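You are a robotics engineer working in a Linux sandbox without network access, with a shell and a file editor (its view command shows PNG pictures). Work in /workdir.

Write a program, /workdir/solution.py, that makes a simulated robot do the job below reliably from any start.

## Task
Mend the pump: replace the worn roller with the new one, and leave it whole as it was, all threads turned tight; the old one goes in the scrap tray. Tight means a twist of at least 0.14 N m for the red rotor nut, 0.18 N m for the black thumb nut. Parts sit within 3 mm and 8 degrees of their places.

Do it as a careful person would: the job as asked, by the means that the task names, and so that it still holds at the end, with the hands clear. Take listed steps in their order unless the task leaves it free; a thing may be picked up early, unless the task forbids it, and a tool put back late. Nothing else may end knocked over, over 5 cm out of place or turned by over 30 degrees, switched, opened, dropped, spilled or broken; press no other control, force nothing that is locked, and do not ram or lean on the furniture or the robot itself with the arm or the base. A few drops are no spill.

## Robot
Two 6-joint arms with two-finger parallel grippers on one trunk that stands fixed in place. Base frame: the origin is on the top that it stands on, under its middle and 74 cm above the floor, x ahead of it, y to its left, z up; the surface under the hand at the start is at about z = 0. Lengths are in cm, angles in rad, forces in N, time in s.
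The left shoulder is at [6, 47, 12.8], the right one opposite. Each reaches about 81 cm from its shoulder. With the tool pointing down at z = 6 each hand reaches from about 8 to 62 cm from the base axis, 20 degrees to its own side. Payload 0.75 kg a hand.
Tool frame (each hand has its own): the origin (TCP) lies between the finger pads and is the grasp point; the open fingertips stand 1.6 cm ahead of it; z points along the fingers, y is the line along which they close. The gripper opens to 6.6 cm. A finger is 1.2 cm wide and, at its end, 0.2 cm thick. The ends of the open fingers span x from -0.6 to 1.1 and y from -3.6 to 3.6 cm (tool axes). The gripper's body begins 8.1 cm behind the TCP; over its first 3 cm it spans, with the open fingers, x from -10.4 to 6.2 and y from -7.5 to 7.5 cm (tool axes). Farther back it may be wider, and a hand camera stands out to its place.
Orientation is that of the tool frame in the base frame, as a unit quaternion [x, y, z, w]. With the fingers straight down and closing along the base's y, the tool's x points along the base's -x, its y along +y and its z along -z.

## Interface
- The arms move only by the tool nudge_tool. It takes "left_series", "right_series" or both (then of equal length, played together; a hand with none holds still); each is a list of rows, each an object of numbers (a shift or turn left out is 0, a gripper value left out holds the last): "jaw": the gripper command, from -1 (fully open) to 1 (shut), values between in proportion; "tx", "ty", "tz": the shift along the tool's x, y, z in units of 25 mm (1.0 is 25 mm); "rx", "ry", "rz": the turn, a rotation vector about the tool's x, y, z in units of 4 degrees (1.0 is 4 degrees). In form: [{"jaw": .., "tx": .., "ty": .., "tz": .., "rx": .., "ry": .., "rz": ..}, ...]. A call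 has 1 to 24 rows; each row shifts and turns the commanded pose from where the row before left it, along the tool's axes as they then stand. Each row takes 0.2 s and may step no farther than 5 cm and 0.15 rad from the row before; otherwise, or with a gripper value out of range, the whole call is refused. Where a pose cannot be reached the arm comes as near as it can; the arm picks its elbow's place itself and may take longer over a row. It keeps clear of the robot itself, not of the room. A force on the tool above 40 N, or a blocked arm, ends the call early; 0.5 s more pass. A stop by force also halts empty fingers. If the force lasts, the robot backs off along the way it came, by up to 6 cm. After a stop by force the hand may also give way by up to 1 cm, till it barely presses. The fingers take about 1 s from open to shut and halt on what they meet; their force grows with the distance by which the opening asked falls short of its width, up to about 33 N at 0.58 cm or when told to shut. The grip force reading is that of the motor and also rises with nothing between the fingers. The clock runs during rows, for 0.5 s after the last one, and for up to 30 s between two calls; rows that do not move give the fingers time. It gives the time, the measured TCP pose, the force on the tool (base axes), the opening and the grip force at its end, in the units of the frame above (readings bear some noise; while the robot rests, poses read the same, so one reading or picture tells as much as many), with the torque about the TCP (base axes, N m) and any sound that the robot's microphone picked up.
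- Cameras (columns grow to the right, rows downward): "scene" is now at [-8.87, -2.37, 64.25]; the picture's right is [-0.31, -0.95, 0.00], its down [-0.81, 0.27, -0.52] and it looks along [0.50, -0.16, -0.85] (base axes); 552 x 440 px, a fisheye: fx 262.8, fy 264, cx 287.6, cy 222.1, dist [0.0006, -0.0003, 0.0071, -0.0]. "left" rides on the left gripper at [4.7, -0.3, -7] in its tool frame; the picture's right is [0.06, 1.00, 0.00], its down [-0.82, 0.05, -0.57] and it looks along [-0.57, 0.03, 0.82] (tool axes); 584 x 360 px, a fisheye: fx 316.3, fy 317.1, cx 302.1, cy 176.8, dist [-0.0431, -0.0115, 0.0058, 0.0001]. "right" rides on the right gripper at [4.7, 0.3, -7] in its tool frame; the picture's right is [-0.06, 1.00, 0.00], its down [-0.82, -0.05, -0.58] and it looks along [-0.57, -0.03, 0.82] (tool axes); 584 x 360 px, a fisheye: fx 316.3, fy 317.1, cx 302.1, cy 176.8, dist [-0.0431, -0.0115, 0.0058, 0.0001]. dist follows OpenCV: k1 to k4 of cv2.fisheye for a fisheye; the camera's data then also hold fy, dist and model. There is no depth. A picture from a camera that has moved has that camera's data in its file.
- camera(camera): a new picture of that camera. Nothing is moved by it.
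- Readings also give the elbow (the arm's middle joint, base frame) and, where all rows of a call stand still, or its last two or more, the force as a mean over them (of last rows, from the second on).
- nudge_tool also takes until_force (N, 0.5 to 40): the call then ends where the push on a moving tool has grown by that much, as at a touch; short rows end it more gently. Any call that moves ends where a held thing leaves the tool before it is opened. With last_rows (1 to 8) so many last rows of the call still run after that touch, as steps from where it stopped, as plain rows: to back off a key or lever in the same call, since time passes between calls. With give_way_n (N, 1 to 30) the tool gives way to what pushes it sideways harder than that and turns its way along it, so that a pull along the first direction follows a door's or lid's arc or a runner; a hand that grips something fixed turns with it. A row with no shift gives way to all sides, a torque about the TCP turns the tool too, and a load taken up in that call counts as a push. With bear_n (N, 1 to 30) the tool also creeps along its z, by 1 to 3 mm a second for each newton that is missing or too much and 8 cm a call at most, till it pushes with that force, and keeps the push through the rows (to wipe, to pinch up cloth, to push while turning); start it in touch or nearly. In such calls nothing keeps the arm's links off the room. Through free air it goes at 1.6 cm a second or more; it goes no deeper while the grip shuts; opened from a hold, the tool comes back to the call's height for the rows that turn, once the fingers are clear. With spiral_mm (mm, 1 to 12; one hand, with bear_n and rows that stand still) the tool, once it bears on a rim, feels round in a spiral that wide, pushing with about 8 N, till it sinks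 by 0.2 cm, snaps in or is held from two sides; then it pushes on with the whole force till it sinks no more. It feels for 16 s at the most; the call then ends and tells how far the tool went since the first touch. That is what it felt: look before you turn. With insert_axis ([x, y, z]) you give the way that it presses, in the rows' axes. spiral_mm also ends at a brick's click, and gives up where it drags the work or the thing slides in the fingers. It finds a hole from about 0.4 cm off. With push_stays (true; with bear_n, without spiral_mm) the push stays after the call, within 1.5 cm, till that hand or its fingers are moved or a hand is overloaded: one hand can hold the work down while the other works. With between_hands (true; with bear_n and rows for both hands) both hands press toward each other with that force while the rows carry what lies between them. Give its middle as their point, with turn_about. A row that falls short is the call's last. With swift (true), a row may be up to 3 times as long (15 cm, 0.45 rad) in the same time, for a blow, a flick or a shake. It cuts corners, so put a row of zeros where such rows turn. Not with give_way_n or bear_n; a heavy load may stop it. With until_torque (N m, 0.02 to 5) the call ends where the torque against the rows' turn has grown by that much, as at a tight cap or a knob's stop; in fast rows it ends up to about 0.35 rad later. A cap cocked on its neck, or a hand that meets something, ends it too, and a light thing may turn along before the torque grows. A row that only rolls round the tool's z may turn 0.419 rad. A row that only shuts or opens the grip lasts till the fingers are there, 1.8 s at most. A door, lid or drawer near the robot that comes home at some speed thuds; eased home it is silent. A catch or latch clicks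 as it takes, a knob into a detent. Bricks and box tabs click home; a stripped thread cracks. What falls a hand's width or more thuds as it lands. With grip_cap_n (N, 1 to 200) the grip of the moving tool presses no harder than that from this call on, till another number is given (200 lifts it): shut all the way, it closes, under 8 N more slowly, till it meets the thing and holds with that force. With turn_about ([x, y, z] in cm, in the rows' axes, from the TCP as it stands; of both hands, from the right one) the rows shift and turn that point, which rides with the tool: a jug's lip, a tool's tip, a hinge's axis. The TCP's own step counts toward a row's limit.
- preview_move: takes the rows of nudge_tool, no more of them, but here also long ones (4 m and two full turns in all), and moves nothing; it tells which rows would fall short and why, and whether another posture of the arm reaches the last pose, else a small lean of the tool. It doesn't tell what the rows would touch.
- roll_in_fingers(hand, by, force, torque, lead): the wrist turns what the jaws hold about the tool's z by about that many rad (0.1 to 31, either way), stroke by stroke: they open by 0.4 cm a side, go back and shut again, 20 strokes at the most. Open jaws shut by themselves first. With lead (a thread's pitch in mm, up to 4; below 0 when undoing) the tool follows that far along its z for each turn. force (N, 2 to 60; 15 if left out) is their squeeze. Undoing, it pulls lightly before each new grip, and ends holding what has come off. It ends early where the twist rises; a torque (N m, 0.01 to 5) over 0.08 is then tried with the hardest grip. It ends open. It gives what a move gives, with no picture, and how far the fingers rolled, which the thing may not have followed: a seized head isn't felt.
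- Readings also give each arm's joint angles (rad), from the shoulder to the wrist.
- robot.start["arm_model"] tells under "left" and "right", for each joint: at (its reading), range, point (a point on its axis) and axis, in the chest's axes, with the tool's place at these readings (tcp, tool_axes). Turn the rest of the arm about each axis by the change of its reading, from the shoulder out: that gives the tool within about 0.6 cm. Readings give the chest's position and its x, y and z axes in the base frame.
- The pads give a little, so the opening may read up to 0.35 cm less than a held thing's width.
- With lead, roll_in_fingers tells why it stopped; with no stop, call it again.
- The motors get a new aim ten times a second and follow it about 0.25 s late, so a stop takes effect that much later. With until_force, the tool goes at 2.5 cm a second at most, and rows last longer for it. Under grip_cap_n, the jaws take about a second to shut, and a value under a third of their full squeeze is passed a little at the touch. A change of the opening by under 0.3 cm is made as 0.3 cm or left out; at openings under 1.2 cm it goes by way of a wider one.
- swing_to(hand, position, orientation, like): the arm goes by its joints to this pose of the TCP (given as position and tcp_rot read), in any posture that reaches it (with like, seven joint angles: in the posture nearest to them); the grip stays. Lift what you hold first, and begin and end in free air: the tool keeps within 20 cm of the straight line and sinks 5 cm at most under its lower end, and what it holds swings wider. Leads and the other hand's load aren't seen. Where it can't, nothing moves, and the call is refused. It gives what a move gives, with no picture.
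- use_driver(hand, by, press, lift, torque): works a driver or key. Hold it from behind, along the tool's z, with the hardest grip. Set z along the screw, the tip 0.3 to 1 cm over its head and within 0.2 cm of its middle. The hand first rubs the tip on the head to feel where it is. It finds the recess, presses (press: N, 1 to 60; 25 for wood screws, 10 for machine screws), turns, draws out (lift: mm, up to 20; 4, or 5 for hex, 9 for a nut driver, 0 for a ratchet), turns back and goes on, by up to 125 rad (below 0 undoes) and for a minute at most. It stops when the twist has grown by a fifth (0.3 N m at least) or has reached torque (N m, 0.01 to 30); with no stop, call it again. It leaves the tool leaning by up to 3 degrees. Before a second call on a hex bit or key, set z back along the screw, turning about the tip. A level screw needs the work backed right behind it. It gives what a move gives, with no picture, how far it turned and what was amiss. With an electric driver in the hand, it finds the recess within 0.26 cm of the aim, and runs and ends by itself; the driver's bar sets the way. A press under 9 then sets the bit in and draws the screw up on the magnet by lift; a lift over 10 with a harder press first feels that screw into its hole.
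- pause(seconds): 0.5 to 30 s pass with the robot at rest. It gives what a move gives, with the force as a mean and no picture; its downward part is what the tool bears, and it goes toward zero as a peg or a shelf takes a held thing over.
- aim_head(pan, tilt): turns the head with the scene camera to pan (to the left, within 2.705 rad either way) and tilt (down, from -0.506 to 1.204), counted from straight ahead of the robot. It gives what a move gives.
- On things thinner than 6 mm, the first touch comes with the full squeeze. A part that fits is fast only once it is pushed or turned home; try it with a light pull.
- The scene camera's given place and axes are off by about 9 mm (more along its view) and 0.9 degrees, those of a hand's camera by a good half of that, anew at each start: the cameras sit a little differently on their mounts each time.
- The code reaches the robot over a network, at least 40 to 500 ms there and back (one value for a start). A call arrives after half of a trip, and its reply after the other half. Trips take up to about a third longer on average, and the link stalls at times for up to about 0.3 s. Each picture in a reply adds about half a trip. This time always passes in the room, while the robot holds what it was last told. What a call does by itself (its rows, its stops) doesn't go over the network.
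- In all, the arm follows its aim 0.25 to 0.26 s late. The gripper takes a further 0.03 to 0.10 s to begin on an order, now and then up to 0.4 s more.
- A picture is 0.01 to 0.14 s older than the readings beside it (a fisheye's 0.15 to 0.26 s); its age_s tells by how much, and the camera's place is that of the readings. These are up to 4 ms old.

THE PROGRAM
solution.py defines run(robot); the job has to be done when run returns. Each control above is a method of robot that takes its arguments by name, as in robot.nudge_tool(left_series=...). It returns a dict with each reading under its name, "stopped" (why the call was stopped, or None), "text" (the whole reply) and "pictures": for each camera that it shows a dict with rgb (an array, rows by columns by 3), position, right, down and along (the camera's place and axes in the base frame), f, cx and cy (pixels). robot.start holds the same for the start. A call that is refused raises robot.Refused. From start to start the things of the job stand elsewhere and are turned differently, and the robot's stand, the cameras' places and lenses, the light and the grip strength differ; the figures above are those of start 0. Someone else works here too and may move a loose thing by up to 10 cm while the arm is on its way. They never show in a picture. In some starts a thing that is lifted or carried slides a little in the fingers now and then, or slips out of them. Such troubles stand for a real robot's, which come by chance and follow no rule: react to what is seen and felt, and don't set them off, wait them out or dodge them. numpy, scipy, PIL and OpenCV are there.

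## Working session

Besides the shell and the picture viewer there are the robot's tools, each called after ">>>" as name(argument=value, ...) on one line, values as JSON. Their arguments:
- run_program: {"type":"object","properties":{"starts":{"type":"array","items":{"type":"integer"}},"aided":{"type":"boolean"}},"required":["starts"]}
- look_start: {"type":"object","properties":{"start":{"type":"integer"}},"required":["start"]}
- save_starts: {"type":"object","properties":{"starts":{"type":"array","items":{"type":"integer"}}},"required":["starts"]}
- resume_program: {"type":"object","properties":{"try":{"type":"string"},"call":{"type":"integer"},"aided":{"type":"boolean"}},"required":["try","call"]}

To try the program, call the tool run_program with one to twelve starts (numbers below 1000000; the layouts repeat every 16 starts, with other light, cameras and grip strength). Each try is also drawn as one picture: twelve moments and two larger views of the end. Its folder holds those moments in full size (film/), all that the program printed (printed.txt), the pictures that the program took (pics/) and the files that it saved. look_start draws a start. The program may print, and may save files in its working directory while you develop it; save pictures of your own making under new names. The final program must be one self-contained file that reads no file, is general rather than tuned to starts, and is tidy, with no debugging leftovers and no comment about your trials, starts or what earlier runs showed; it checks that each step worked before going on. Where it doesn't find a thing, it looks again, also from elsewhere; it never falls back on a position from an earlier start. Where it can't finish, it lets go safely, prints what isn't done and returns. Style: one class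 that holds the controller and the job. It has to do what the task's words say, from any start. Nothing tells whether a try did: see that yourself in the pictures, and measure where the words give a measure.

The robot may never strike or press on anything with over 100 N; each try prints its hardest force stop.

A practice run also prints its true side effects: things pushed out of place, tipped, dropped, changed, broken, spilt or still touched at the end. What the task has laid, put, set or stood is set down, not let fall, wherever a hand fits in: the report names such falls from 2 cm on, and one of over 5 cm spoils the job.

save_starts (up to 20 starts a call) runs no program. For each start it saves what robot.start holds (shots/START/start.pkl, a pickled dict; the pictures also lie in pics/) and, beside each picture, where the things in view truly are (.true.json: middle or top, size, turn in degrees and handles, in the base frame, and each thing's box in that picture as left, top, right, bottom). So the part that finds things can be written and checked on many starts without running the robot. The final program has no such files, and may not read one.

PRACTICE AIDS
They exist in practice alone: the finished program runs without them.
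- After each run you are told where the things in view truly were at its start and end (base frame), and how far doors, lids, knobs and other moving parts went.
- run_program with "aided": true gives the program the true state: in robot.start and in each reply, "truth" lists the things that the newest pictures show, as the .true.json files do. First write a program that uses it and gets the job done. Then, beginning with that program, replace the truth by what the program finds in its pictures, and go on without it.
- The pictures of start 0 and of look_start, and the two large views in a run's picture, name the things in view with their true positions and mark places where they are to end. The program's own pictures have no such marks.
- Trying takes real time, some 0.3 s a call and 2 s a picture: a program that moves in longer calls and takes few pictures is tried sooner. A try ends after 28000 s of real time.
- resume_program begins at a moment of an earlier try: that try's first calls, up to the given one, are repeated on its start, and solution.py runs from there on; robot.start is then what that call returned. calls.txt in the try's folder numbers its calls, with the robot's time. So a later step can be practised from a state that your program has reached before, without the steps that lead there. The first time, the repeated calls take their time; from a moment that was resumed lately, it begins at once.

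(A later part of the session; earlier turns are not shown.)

```bash
cd /workdir; mkdir -p dev view; cat > dev/mont.py <<'E'
import pickle, numpy as np, cv2, sys
def load(s): return pickle.load(open(f'/workdir/shots/{s}/start.pkl','rb'))
for g in range(4):
    ims=[]
    for s in range(4*g,4*g+4):
        im=load(s)['pictures']['scene']['rgb'][:,:,::-1].copy()
        im=cv2.resize(im,None,fx=1.6,fy=1.6,interpolation=cv2.INTER_CUBIC)
        cv2.putText(im,str(s),(10,30),0,1,(0,255,255),2)
        ims.append(im)
    cv2.imwrite(f'/workdir/view/scene{g}.png',np.vstack([np.hstack(ims[:2]),np.hstack(ims[2:])]))
E
python3 dev/mont.py
python3 - <<'E'
import json
for s in range(16):
    d={}
    for c in ['scene','right','left']:
        for t in json.load(open(f'/workdir/shots/{s}/pics/000_{c}.true.json'))['things']:
            k=(t['name'],tuple(t.get('centre',t.get('top'))))
            d[k]=t
    print('---',s)
    for k,t in sorted(d.items()):
        if 'top' in t: continue
        print('   ',k,t['size'],t['yaw'],t.get('foot_top_z'))
E
```

```text
--- 0
    ('amber pump guard', (29.7, 3.0, 11.7)) [15.0, 5.4, 0.8] -90.0 [11.3, 12.1]
    ('black thumb nut', (29.7, -3.0, 13.0)) [2.8, 2.8, 1.8] -90.0 [12.1, 13.9]
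    ('black thumb nut', (29.7, 9.0, 13.0)) [2.8, 2.8, 1.8] -90.0 [12.1, 13.9]
    ('blue rotor disc', (29.7, 3.0, 8.9)) [5.4, 5.4, 0.8] -90.0 [8.5, 9.3]
    ('filling nozzle', (27.2, 40.2, 3.4)) [1.6, 1.6, 5.9] 90.0 [0.4, 6.3]
    ('filling nozzle', (27.2, 45.0, 3.4)) [1.6, 1.6, 5.9] 90.0 [0.4, 6.3]
    ('green piston', (32.2, 40.2, 4.0)) [2.2, 2.2, 7.1] 90.0 [0.4, 7.5]
    ('grey parts block', (29.7, 45.0, 1.4)) [14.0, 8.4, 2.8] -90.0 [0.0, 2.8]
    ('leaflet', (51.5, 9.6, 13.3)) [42.0, 19.3, 26.5] -90.0 [0.0, 26.5]
    ('purple nozzle cap', (19.7, 45.0, 0.8)) [1.6, 1.6, 1.6] 90.0 [0.0, 1.6]
    ('red piston', (32.2, 45.0, 4.0)) [2.2, 2.2, 7.1] 90.0 [0.4, 7.5]
    ('roller', (38.5, -5.6, 1.1)) [1.7, 1.7, 2.2] 44.0 [0.0, 2.2]
    ('scrap tray', (30.2, -16.6, 1.4)) [11.0, 8.5, 2.8] -41.0 [0.0, 2.8]
    ('steel rotor', (29.7, 3.0, 7.3)) [5.6, 5.6, 3.7] -90.0 [5.4, 9.1]
    ('worn roller', (27.8, 3.0, 7.3)) [1.7, 1.7, 2.2] -90.0 [6.2, 8.4]
--- 1
    ('amber pump guard', (29.7, -7.0, 11.7)) [15.0, 5.4, 0.8] -90.0 [11.3, 12.1]
    ('black thumb nut', (29.7, -13.0, 13.0)) [2.8, 2.8, 1.8] -90.0 [12.1, 13.9]
    ('black thumb nut', (29.7, -1.0, 13.0)) [2.8, 2.8, 1.8] -90.0 [12.1, 13.9]
    ('blue rotor disc', (29.7, -7.0, 8.9)) [5.4, 5.4, 0.8] -90.0 [8.5, 9.3]
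    ('filling nozzle', (27.2, 30.2, 3.4)) [1.6, 1.6, 5.9] 90.0 [0.4, 6.3]
    ('filling nozzle', (27.2, 35.0, 3.4)) [1.6, 1.6, 5.9] 90.0 [0.4, 6.3]
    ('filling nozzle', (27.2, 39.8, 3.4)) [1.6, 1.6, 5.9] 90.0 [0.4, 6.3]
    ('green piston', (32.2, 30.2, 4.0)) [2.2, 2.2, 7.1] 90.0 [0.4, 7.5]
    ('purple nozzle cap', (19.7, 46.0, 0.8)) [1.6, 1.6, 1.6] 90.0 [0.0, 1.6]
    ('red piston', (32.2, 35.0, 4.0)) [2.2, 2.2, 7.1] 90.0 [0.4, 7.5]
    ('roller', (8.6, -7.2, 1.1)) [1.7, 1.7, 2.2] -86.0 [0.0, 2.2]
    ('scrap tray', (31.8, -25.9, 1.4)) [11.0, 8.5, 2.8] -110.0 [0.0, 2.8]
    ('steel rotor', (29.7, -7.0, 7.3)) [5.6, 5.6, 3.7] -90.0 [5.4, 9.1]
    ('worn roller', (27.8, -7.0, 7.3)) [1.7, 1.7, 2.2] -90.0 [6.2, 8.4]
    ('yellow piston', (32.2, 39.8, 4.0)) [2.2, 2.2, 7.1] 90.0 [0.4, 7.5]
--- 2
    ('amber pump guard', (29.7, 3.0, 11.7)) [15.0, 5.4, 0.8] -90.0 [11.3, 12.1]
    ('black thumb nut', (29.7, -3.0, 13.0)) [2.8, 2.8, 1.8] -90.0 [12.1, 13.9]
    ('black thumb nut', (29.7, 9.0, 13.0)) [2.8, 2.8, 1.8] -90.0 [12.1, 13.9]
    ('blue rotor disc', (29.7, 3.0, 8.9)) [5.4, 5.4, 0.8] -90.0 [8.5, 9.3]
    ('filling nozzle', (27.2, 40.2, 3.4)) [1.6, 1.6, 5.9] 90.0 [0.4, 6.3]
    ('filling nozzle', (27.2, 45.0, 3.4)) [1.6, 1.6, 5.9] 90.0 [0.4, 6.3]
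    ('green piston', (32.2, 40.2, 4.0)) [2.2, 2.2, 7.1] 90.0 [0.4, 7.5]
    ('grey parts block', (29.7, 45.0, 1.4)) [14.0, 8.4, 2.8] -90.0 [0.0, 2.8]
    ('leaflet', (52.2, 3.7, 13.3)) [42.0, 19.3, 26.5] -89.0 [0.0, 26.5]
    ('red piston', (32.2, 45.0, 4.0)) [2.2, 2.2, 7.1] 90.0 [0.4, 7.5]
    ('roller', (38.5, 6.0, 1.1)) [1.7, 1.7, 2.2] -127.0 [0.0, 2.2]
    ('scrap tray', (19.9, -13.8, 1.4)) [11.0, 8.5, 2.8] 153.0 [0.0, 2.8]
    ('steel rotor', (29.7, 3.0, 7.3)) [5.6, 5.6, 3.7] -90.0 [5.4, 9.1]
    ('worn roller', (27.8, 3.0, 7.3)) [1.7, 1.7, 2.2] -90.0 [6.2, 8.4]
    ('yellow pump cylinder', (-7.3, -13.5, 2.8)) [3.0, 3.0, 5.6] -86.0 [0.0, 5.6]
--- 3
    ('amber pump guard', (29.7, 3.0, 11.7)) [15.0, 5.4, 0.8] -90.0 [11.3, 12.1]
    ('black thumb nut', (29.7, -3.0, 13.0)) [2.8, 2.8, 1.8] -90.0 [12.1, 13.9]
    ('black thumb nut', (29.7, 9.0, 13.0)) [2.8, 2.8, 1.8] -90.0 [12.1, 13.9]
    ('blue rotor disc', (29.7, 3.0, 8.9)) [5.4, 5.4, 0.8] -90.0 [8.5, 9.3]
    ('filling nozzle', (27.2, 40.2, 3.4)) [1.6, 1.6, 5.9] 90.0 [0.4, 6.3]
    ('filling nozzle', (27.2, 45.0, 3.4)) [1.6, 1.6, 5.9] 90.0 [0.4, 6.3]
    ('green piston', (32.2, 40.2, 4.0)) [2.2, 2.2, 7.1] 90.0 [0.4, 7.5]
    ('grey parts block', (29.7, 45.0, 1.4)) [14.0, 8.4, 2.8] -90.0 [0.0, 2.8]
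    ('leaflet', (53.6, 3.0, 13.3)) [42.0, 19.3, 26.5] -90.0 [0.0, 26.5]
    ('red piston', (32.2, 45.0, 4.0)) [2.2, 2.2, 7.1] 90.0 [0.4, 7.5]
    ('roller', (20.8, 6.4, 1.1)) [1.7, 1.7, 2.2] 77.0 [0.0, 2.2]
    ('scrap tray', (23.4, -15.1, 1.4)) [11.0, 8.5, 2.8] -126.0 [0.0, 2.8]
    ('steel rotor', (29.7, 3.0, 7.3)) [5.6, 5.6, 3.7] -90.0 [5.4, 9.1]
    ('worn roller', (27.8, 3.0, 7.3)) [1.7, 1.7, 2.2] -90.0 [6.2, 8.4]
    ('yellow piston', (32.2, 49.8, 4.0)) [2.2, 2.2, 7.1] 90.0 [0.4, 7.5]
--- 4
    ('amber pump guard', (34.7, 3.0, 11.7)) [15.0, 5.4, 0.8] -90.0 [11.3, 12.1]
    ('black thumb nut', (34.7, -3.0, 13.0)) [2.8, 2.8, 1.8] -90.0 [12.1, 13.9]
    ('black thumb nut', (34.7, 9.0, 13.0)) [2.8, 2.8, 1.8] -90.0 [12.1, 13.9]
    ('blue rotor disc', (34.7, 3.0, 8.9)) [5.4, 5.4, 0.8] -90.0 [8.5, 9.3]
    ('filling nozzle', (32.2, 40.2, 3.4)) [1.6, 1.6, 5.9] 90.0 [0.4, 6.3]
    ('filling nozzle', (32.2, 45.0, 3.4)) [1.6, 1.6, 5.9] 90.0 [0.4, 6.3]
    ('green piston', (37.2, 40.2, 4.0)) [2.2, 2.2, 7.1] 90.0 [0.4, 7.5]
    ('grey parts block', (34.7, 45.0, 1.4)) [14.0, 8.4, 2.8] -90.0 [0.0, 2.8]
    ('leaflet', (51.9, -2.0, 13.3)) [42.0, 19.3, 26.5] -86.0 [0.0, 26.5]
    ('purple nozzle cap', (24.7, 45.0, 0.8)) [1.6, 1.6, 1.6] 90.0 [0.0, 1.6]
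    ('red piston', (37.2, 45.0, 4.0)) [2.2, 2.2, 7.1] 90.0 [0.4, 7.5]
    ('roller', (18.2, -1.2, 1.1)) [1.7, 1.7, 2.2] 141.0 [0.0, 2.2]
    ('scrap tray', (24.2, -13.1, 1.4)) [11.0, 8.5, 2.8] 73.0 [0.0, 2.8]
    ('steel rotor', (34.7, 3.0, 7.3)) [5.6, 5.6, 3.7] -90.0 [5.4, 9.1]
    ('worn roller', (32.8, 3.0, 7.3)) [1.7, 1.7, 2.2] -90.0 [6.2, 8.4]
--- 5
    ('amber pump guard', (34.7, 3.0, 11.7)) [15.0, 5.4, 0.8] -90.0 [11.3, 12.1]
    ('black thumb nut', (34.7, -3.0, 13.0)) [2.8, 2.8, 1.8] -90.0 [12.1, 13.9]
    ('black thumb nut', (34.7, 9.0, 13.0)) [2.8, 2.8, 1.8] -90.0 [12.1, 13.9]
    ('blue rotor disc', (34.7, 3.0, 8.9)) [5.4, 5.4, 0.8] -90.0 [8.5, 9.3]
    ('filling nozzle', (32.2, 40.2, 3.4)) [1.6, 1.6, 5.9] 90.0 [0.4, 6.3]
    ('filling nozzle', (32.2, 45.0, 3.4)) [1.6, 1.6, 5.9] 90.0 [0.4, 6.3]
    ('green piston', (37.2, 40.2, 4.0)) [2.2, 2.2, 7.1] 90.0 [0.4, 7.5]
    ('grey parts block', (34.7, 45.0, 1.4)) [14.0, 8.4, 2.8] -90.0 [0.0, 2.8]
    ('leaflet', (53.2, -1.9, 13.3)) [42.0, 19.3, 26.5] -88.0 [0.0, 26.5]
    ('purple nozzle cap', (24.7, 45.0, 0.8)) [1.6, 1.6, 1.6] 90.0 [0.0, 1.6]
    ('red piston', (37.2, 45.0, 4.0)) [2.2, 2.2, 7.1] 90.0 [0.4, 7.5]
    ('roller', (20.2, -7.4, 1.1)) [1.7, 1.7, 2.2] 166.0 [0.0, 2.2]
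    ('scrap tray', (32.2, -18.2, 1.4)) [11.0, 8.5, 2.8] -47.0 [0.0, 2.8]
    ('steel rotor', (34.7, 3.0, 7.3)) [5.6, 5.6, 3.7] -90.0 [5.4, 9.1]
    ('worn roller', (32.8, 3.0, 7.3)) [1.7, 1.7, 2.2] -90.0 [6.2, 8.4]
--- 6
    ('amber pump guard', (34.7, -7.0, 11.7)) [15.0, 5.4, 0.8] -90.0 [11.3, 12.1]
    ('black thumb nut', (34.7, -13.0, 13.0)) [2.8, 2.8, 1.8] -90.0 [12.1, 13.9]
    ('black thumb nut', (34.7, -1.0, 13.0)) [2.8, 2.8, 1.8] -90.0 [12.1, 13.9]
    ('blue rotor disc', (34.7, -7.0, 8.9)) [5.4, 5.4, 0.8] -90.0 [8.5, 9.3]
    ('filling nozzle', (32.2, 30.2, 3.4)) [1.6, 1.6, 5.9] 90.0 [0.4, 6.3]
    ('filling nozzle', (32.2, 35.0, 3.4)) [1.6, 1.6, 5.9] 90.0 [0.4, 6.3]
    ('green piston', (37.2, 30.2, 4.0)) [2.2, 2.2, 7.1] 90.0 [0.4, 7.5]
    ('grey parts block', (34.7, 35.0, 1.4)) [14.0, 8.4, 2.8] -90.0 [0.0, 2.8]
    ('leaflet', (52.5, -4.1, 13.3)) [42.0, 19.3, 26.5] -86.0 [0.0, 26.5]
    ('purple nozzle cap', (24.7, 35.0, 0.8)) [1.6, 1.6, 1.6] 90.0 [0.0, 1.6]
    ('red piston', (37.2, 35.0, 4.0)) [2.2, 2.2, 7.1] 90.0 [0.4, 7.5]
    ('roller', (35.9, -21.9, 1.1)) [1.7, 1.7, 2.2] -122.0 [0.0, 2.2]
    ('scrap tray', (40.6, -34.6, 1.4)) [11.0, 8.5, 2.8] -84.0 [0.0, 2.8]
    ('steel rotor', (34.7, -7.0, 7.3)) [5.6, 5.6, 3.7] -90.0 [5.4, 9.1]
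    ('worn roller', (32.8, -7.0, 7.3)) [1.7, 1.7, 2.2] -90.0 [6.2, 8.4]
--- 7
    ('amber pump guard', (34.7, 3.0, 11.7)) [15.0, 5.4, 0.8] -90.0 [11.3, 12.1]
    ('black thumb nut', (34.7, -3.0, 13.0)) [2.8, 2.8, 1.8] -90.0 [12.1, 13.9]
    ('black thumb nut', (34.7, 9.0, 13.0)) [2.8, 2.8, 1.8] -90.0 [12.1, 13.9]
    ('blue rotor disc', (34.7, 3.0, 8.9)) [5.4, 5.4, 0.8] -90.0 [8.5, 9.3]
    ('filling nozzle', (32.2, 40.2, 3.4)) [1.6, 1.6, 5.9] 90.0 [0.4, 6.3]
    ('filling nozzle', (32.2, 45.0, 3.4)) [1.6, 1.6, 5.9] 90.0 [0.4, 6.3]
    ('green piston', (37.2, 40.2, 4.0)) [2.2, 2.2, 7.1] 90.0 [0.4, 7.5]
    ('grey parts block', (34.7, 45.0, 1.4)) [14.0, 8.4, 2.8] -90.0 [0.0, 2.8]
    ('leaflet', (56.6, 1.3, 13.3)) [42.0, 19.3, 26.5] -94.0 [0.0, 26.5]
    ('red piston', (37.2, 45.0, 4.0)) [2.2, 2.2, 7.1] 90.0 [0.4, 7.5]
    ('roller', (42.0, -8.1, 1.1)) [1.7, 1.7, 2.2] 91.0 [0.0, 2.2]
    ('scrap tray', (29.5, -30.0, 1.4)) [11.0, 8.5, 2.8] 42.0 [0.0, 2.8]
    ('steel rotor', (34.7, 3.0, 7.3)) [5.6, 5.6, 3.7] -90.0 [5.4, 9.1]
    ('worn roller', (32.8, 3.0, 7.3)) [1.7, 1.7, 2.2] -90.0 [6.2, 8.4]
    ('yellow pump cylinder', (-2.3, -13.5, 2.8)) [3.0, 3.0, 5.6] -86.0 [0.0, 5.6]
--- 8
    ('amber pump guard', (29.7, -2.0, 11.7)) [15.0, 5.4, 0.8] -90.0 [11.3, 12.1]
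    ('black thumb nut', (29.7, -8.0, 13.0)) [2.8, 2.8, 1.8] -90.0 [12.1, 13.9]
    ('black thumb nut', (29.7, 4.0, 13.0)) [2.8, 2.8, 1.8] -90.0 [12.1, 13.9]
    ('blue rotor disc', (29.7, -2.0, 8.9)) [5.4, 5.4, 0.8] -90.0 [8.5, 9.3]
    ('filling nozzle', (27.2, 35.2, 3.4)) [1.6, 1.6, 5.9] 90.0 [0.4, 6.3]
    ('filling nozzle', (27.2, 40.0, 3.4)) [1.6, 1.6, 5.9] 90.0 [0.4, 6.3]
    ('green piston', (32.2, 35.2, 4.0)) [2.2, 2.2, 7.1] 90.0 [0.4, 7.5]
    ('grey parts block', (29.7, 40.0, 1.4)) [14.0, 8.4, 2.8] -90.0 [0.0, 2.8]
    ('leaflet', (53.6, -2.0, 13.3)) [42.0, 19.3, 26.5] -90.0 [0.0, 26.5]
    ('red piston', (32.2, 40.0, 4.0)) [2.2, 2.2, 7.1] 90.0 [0.4, 7.5]
    ('roller', (20.7, -26.0, 1.1)) [1.7, 1.7, 2.2] -84.0 [0.0, 2.2]
    ('scrap tray', (33.6, -24.8, 1.4)) [11.0, 8.5, 2.8] -93.0 [0.0, 2.8]
    ('steel rotor', (29.7, -2.0, 7.3)) [5.6, 5.6, 3.7] -90.0 [5.4, 9.1]
--- 9
    ('amber pump guard', (34.7, -2.0, 11.7)) [15.0, 5.4, 0.8] -90.0 [11.3, 12.1]
    ('black thumb nut', (34.7, -8.0, 13.0)) [2.8, 2.8, 1.8] -90.0 [12.1, 13.9]
    ('black thumb nut', (34.7, 4.0, 13.0)) [2.8, 2.8, 1.8] -90.0 [12.1, 13.9]
    ('blue rotor disc', (34.7, -2.0, 8.9)) [5.4, 5.4, 0.8] -90.0 [8.5, 9.3]
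    ('filling nozzle', (32.2, 35.2, 3.4)) [1.6, 1.6, 5.9] 90.0 [0.4, 6.3]
    ('filling nozzle', (32.2, 40.0, 3.4)) [1.6, 1.6, 5.9] 90.0 [0.4, 6.3]
    ('green piston', (37.2, 35.2, 4.0)) [2.2, 2.2, 7.1] 90.0 [0.4, 7.5]
    ('grey parts block', (34.7, 40.0, 1.4)) [14.0, 8.4, 2.8] -90.0 [0.0, 2.8]
    ('leaflet', (54.6, 5.9, 13.3)) [42.0, 19.3, 26.5] -83.0 [0.0, 26.5]
    ('purple nozzle cap', (24.7, 40.0, 0.8)) [1.6, 1.6, 1.6] 90.0 [0.0, 1.6]
    ('red piston', (37.2, 40.0, 4.0)) [2.2, 2.2, 7.1] 90.0 [0.4, 7.5]
    ('roller', (39.6, -13.8, 1.1)) [1.7, 1.7, 2.2] 142.0 [0.0, 2.2]
    ('scrap tray', (35.0, -26.4, 1.4)) [11.0, 8.5, 2.8] -133.0 [0.0, 2.8]
    ('steel rotor', (34.7, -2.0, 7.3)) [5.6, 5.6, 3.7] -90.0 [5.4, 9.1]
    ('worn roller', (32.8, -2.0, 7.3)) [1.7, 1.7, 2.2] -90.0 [6.2, 8.4]
--- 10
    ('amber pump guard', (29.7, -2.0, 11.7)) [15.0, 5.4, 0.8] -90.0 [11.3, 12.1]
    ('black thumb nut', (29.7, -8.0, 13.0)) [2.8, 2.8, 1.8] -90.0 [12.1, 13.9]
    ('black thumb nut', (29.7, 4.0, 13.0)) [2.8, 2.8, 1.8] -90.0 [12.1, 13.9]
    ('blue rotor disc', (29.7, -2.0, 8.9)) [5.4, 5.4, 0.8] -90.0 [8.5, 9.3]
    ('filling nozzle', (27.2, 35.2, 3.4)) [1.6, 1.6, 5.9] 90.0 [0.4, 6.3]
    ('filling nozzle', (27.2, 40.0, 3.4)) [1.6, 1.6, 5.9] 90.0 [0.4, 6.3]
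    ('green piston', (32.2, 35.2, 4.0)) [2.2, 2.2, 7.1] 90.0 [0.4, 7.5]
    ('grey parts block', (29.7, 40.0, 1.4)) [14.0, 8.4, 2.8] -90.0 [0.0, 2.8]
    ('leaflet', (50.5, -4.4, 13.3)) [42.0, 19.3, 26.5] -90.0 [0.0, 26.5]
    ('red piston', (32.2, 40.0, 4.0)) [2.2, 2.2, 7.1] 90.0 [0.4, 7.5]
    ('roller', (30.5, 11.6, 1.1)) [1.7, 1.7, 2.2] -53.0 [0.0, 2.2]
    ('scrap tray', (25.6, -30.6, 1.4)) [11.0, 8.5, 2.8] 177.0 [0.0, 2.8]
    ('steel rotor', (29.7, -2.0, 7.3)) [5.6, 5.6, 3.7] -90.0 [5.4, 9.1]
--- 11
    ('amber pump guard', (34.7, 3.0, 11.7)) [15.0, 5.4, 0.8] -90.0 [11.3, 12.1]
    ('black thumb nut', (34.7, -3.0, 13.0)) [2.8, 2.8, 1.8] -90.0 [12.1, 13.9]
    ('black thumb nut', (34.7, 9.0, 13.0)) [2.8, 2.8, 1.8] -90.0 [12.1, 13.9]
    ('blue rotor disc', (34.7, 3.0, 8.9)) [5.4, 5.4, 0.8] -90.0 [8.5, 9.3]
    ('filling nozzle', (32.2, 40.2, 3.4)) [1.6, 1.6, 5.9] 90.0 [0.4, 6.3]
    ('filling nozzle', (32.2, 45.0, 3.4)) [1.6, 1.6, 5.9] 90.0 [0.4, 6.3]
    ('green piston', (37.2, 40.2, 4.0)) [2.2, 2.2, 7.1] 90.0 [0.4, 7.5]
    ('leaflet', (54.0, -8.2, 13.3)) [42.0, 19.3, 26.5] -82.0 [0.0, 26.5]
    ('purple nozzle cap', (24.7, 45.0, 0.8)) [1.6, 1.6, 1.6] 90.0 [0.0, 1.6]
    ('red piston', (37.2, 45.0, 4.0)) [2.2, 2.2, 7.1] 90.0 [0.4, 7.5]
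    ('roller', (39.3, 18.6, 1.1)) [1.7, 1.7, 2.2] 130.0 [0.0, 2.2]
    ('scrap tray', (21.2, -13.4, 1.4)) [11.0, 8.5, 2.8] 123.0 [0.0, 2.8]
    ('steel rotor', (34.7, 3.0, 7.3)) [5.6, 5.6, 3.7] -90.0 [5.4, 9.1]
    ('worn roller', (32.8, 3.0, 7.3)) [1.7, 1.7, 2.2] -90.0 [6.2, 8.4]
    ('yellow pump cylinder', (-2.3, -13.5, 2.8)) [3.0, 3.0, 5.6] -86.0 [0.0, 5.6]
--- 12
    ('amber pump guard', (29.7, -2.0, 11.7)) [15.0, 5.4, 0.8] -90.0 [11.3, 12.1]
    ('black thumb nut', (29.7, -8.0, 13.0)) [2.8, 2.8, 1.8] -90.0 [12.1, 13.9]
    ('black thumb nut', (29.7, 4.0, 13.0)) [2.8, 2.8, 1.8] -90.0 [12.1, 13.9]
    ('blue rotor disc', (29.7, -2.0, 8.9)) [5.4, 5.4, 0.8] -90.0 [8.5, 9.3]
    ('filling nozzle', (27.2, 35.2, 3.4)) [1.6, 1.6, 5.9] 90.0 [0.4, 6.3]
    ('filling nozzle', (27.2, 40.0, 3.4)) [1.6, 1.6, 5.9] 90.0 [0.4, 6.3]
    ('green piston', (32.2, 35.2, 4.0)) [2.2, 2.2, 7.1] 90.0 [0.4, 7.5]
    ('grey parts block', (29.7, 40.0, 1.4)) [14.0, 8.4, 2.8] -90.0 [0.0, 2.8]
    ('leaflet', (49.8, -13.3, 13.3)) [42.0, 19.3, 26.5] -83.0 [0.0, 26.5]
    ('purple nozzle cap', (19.7, 40.0, 0.8)) [1.6, 1.6, 1.6] 90.0 [0.0, 1.6]
    ('red piston', (32.2, 40.0, 4.0)) [2.2, 2.2, 7.1] 90.0 [0.4, 7.5]
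    ('roller', (29.0, -16.5, 1.1)) [1.7, 1.7, 2.2] -167.0 [0.0, 2.2]
    ('scrap tray', (23.1, -26.8, 1.4)) [11.0, 8.5, 2.8] -12.0 [0.0, 2.8]
    ('steel rotor', (29.7, -2.0, 7.3)) [5.6, 5.6, 3.7] -90.0 [5.4, 9.1]
    ('worn roller', (27.8, -2.0, 7.3)) [1.7, 1.7, 2.2] -90.0 [6.2, 8.4]
--- 13
    ('amber pump guard', (34.7, 3.0, 11.7)) [15.0, 5.4, 0.8] -90.0 [11.3, 12.1]
    ('black thumb nut', (34.7, -3.0, 13.0)) [2.8, 2.8, 1.8] -90.0 [12.1, 13.9]
    ('black thumb nut', (34.7, 9.0, 13.0)) [2.8, 2.8, 1.8] -90.0 [12.1, 13.9]
    ('blue rotor disc', (34.7, 3.0, 8.9)) [5.4, 5.4, 0.8] -90.0 [8.5, 9.3]
    ('filling nozzle', (32.2, 40.2, 3.4)) [1.6, 1.6, 5.9] 90.0 [0.4, 6.3]
    ('filling nozzle', (32.2, 45.0, 3.4)) [1.6, 1.6, 5.9] 90.0 [0.4, 6.3]
    ('green piston', (37.2, 40.2, 4.0)) [2.2, 2.2, 7.1] 90.0 [0.4, 7.5]
    ('grey parts block', (34.7, 45.0, 1.4)) [14.0, 8.4, 2.8] -90.0 [0.0, 2.8]
    ('leaflet', (58.6, 3.0, 13.3)) [42.0, 19.3, 26.5] -90.0 [0.0, 26.5]
    ('purple nozzle cap', (24.7, 45.0, 0.8)) [1.6, 1.6, 1.6] 90.0 [0.0, 1.6]
    ('red piston', (37.2, 45.0, 4.0)) [2.2, 2.2, 7.1] 90.0 [0.4, 7.5]
    ('roller', (44.5, 2.1, 1.1)) [1.7, 1.7, 2.2] 138.0 [0.0, 2.2]
    ('scrap tray', (18.3, -7.2, 1.4)) [11.0, 8.5, 2.8] -68.0 [0.0, 2.8]
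    ('steel rotor', (34.7, 3.0, 7.3)) [5.6, 5.6, 3.7] -90.0 [5.4, 9.1]
    ('worn roller', (32.8, 3.0, 7.3)) [1.7, 1.7, 2.2] -90.0 [6.2, 8.4]
--- 14
    ('amber pump guard', (34.7, -2.0, 11.7)) [15.0, 5.4, 0.8] -90.0 [11.3, 12.1]
    ('black thumb nut', (34.7, -8.0, 13.0)) [2.8, 2.8, 1.8] -90.0 [12.1, 13.9]
    ('black thumb nut', (34.7, 4.0, 13.0)) [2.8, 2.8, 1.8] -90.0 [12.1, 13.9]
    ('blue rotor disc', (34.7, -2.0, 8.9)) [5.4, 5.4, 0.8] -90.0 [8.5, 9.3]
    ('filling nozzle', (32.2, 35.2, 3.4)) [1.6, 1.6, 5.9] 90.0 [0.4, 6.3]
    ('filling nozzle', (32.2, 40.0, 3.4)) [1.6, 1.6, 5.9] 90.0 [0.4, 6.3]
    ('green piston', (37.2, 35.2, 4.0)) [2.2, 2.2, 7.1] 90.0 [0.4, 7.5]
    ('grey parts block', (34.7, 40.0, 1.4)) [14.0, 8.4, 2.8] -90.0 [0.0, 2.8]
    ('leaflet', (58.6, -2.0, 13.3)) [42.0, 19.3, 26.5] -90.0 [0.0, 26.5]
    ('red piston', (37.2, 40.0, 4.0)) [2.2, 2.2, 7.1] 90.0 [0.4, 7.5]
    ('roller', (45.1, 2.3, 1.1)) [1.7, 1.7, 2.2] -150.0 [0.0, 2.2]
    ('scrap tray', (39.1, -19.8, 1.4)) [11.0, 8.5, 2.8] 19.0 [0.0, 2.8]
    ('steel rotor', (34.7, -2.0, 7.3)) [5.6, 5.6, 3.7] -90.0 [5.4, 9.1]
    ('worn roller', (32.8, -2.0, 7.3)) [1.7, 1.7, 2.2] -90.0 [6.2, 8.4]
    ('yellow pump cylinder', (-2.3, -18.5, 2.8)) [3.0, 3.0, 5.6] -86.0 [0.0, 5.6]
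--- 15
    ('amber pump guard', (34.7, 3.0, 11.7)) [15.0, 5.4, 0.8] -90.0 [11.3, 12.1]
    ('black thumb nut', (34.7, -3.0, 13.0)) [2.8, 2.8, 1.8] -90.0 [12.1, 13.9]
    ('black thumb nut', (34.7, 9.0, 13.0)) [2.8, 2.8, 1.8] -90.0 [12.1, 13.9]
    ('blue rotor disc', (34.7, 3.0, 8.9)) [5.4, 5.4, 0.8] -90.0 [8.5, 9.3]
    ('filling nozzle', (32.2, 40.2, 3.4)) [1.6, 1.6, 5.9] 90.0 [0.4, 6.3]
    ('filling nozzle', (32.2, 45.0, 3.4)) [1.6, 1.6, 5.9] 90.0 [0.4, 6.3]
    ('green piston', (37.2, 40.2, 4.0)) [2.2, 2.2, 7.1] 90.0 [0.4, 7.5]
    ('grey parts block', (34.7, 45.0, 1.4)) [14.0, 8.4, 2.8] -90.0 [0.0, 2.8]
    ('leaflet', (58.6, 3.0, 13.3)) [42.0, 19.3, 26.5] -90.0 [0.0, 26.5]
    ('purple nozzle cap', (24.7, 45.0, 0.8)) [1.6, 1.6, 1.6] 90.0 [0.0, 1.6]
    ('red piston', (37.2, 45.0, 4.0)) [2.2, 2.2, 7.1] 90.0 [0.4, 7.5]
    ('roller', (29.1, -13.8, 1.1)) [1.7, 1.7, 2.2] 175.0 [0.0, 2.2]
    ('scrap tray', (39.2, -12.8, 1.4)) [11.0, 8.5, 2.8] -17.0 [0.0, 2.8]
    ('steel rotor', (34.7, 3.0, 7.3)) [5.6, 5.6, 3.7] -90.0 [5.4, 9.1]
    ('worn roller', (32.8, 3.0, 7.3)) [1.7, 1.7, 2.2] -90.0 [6.2, 8.4]
```

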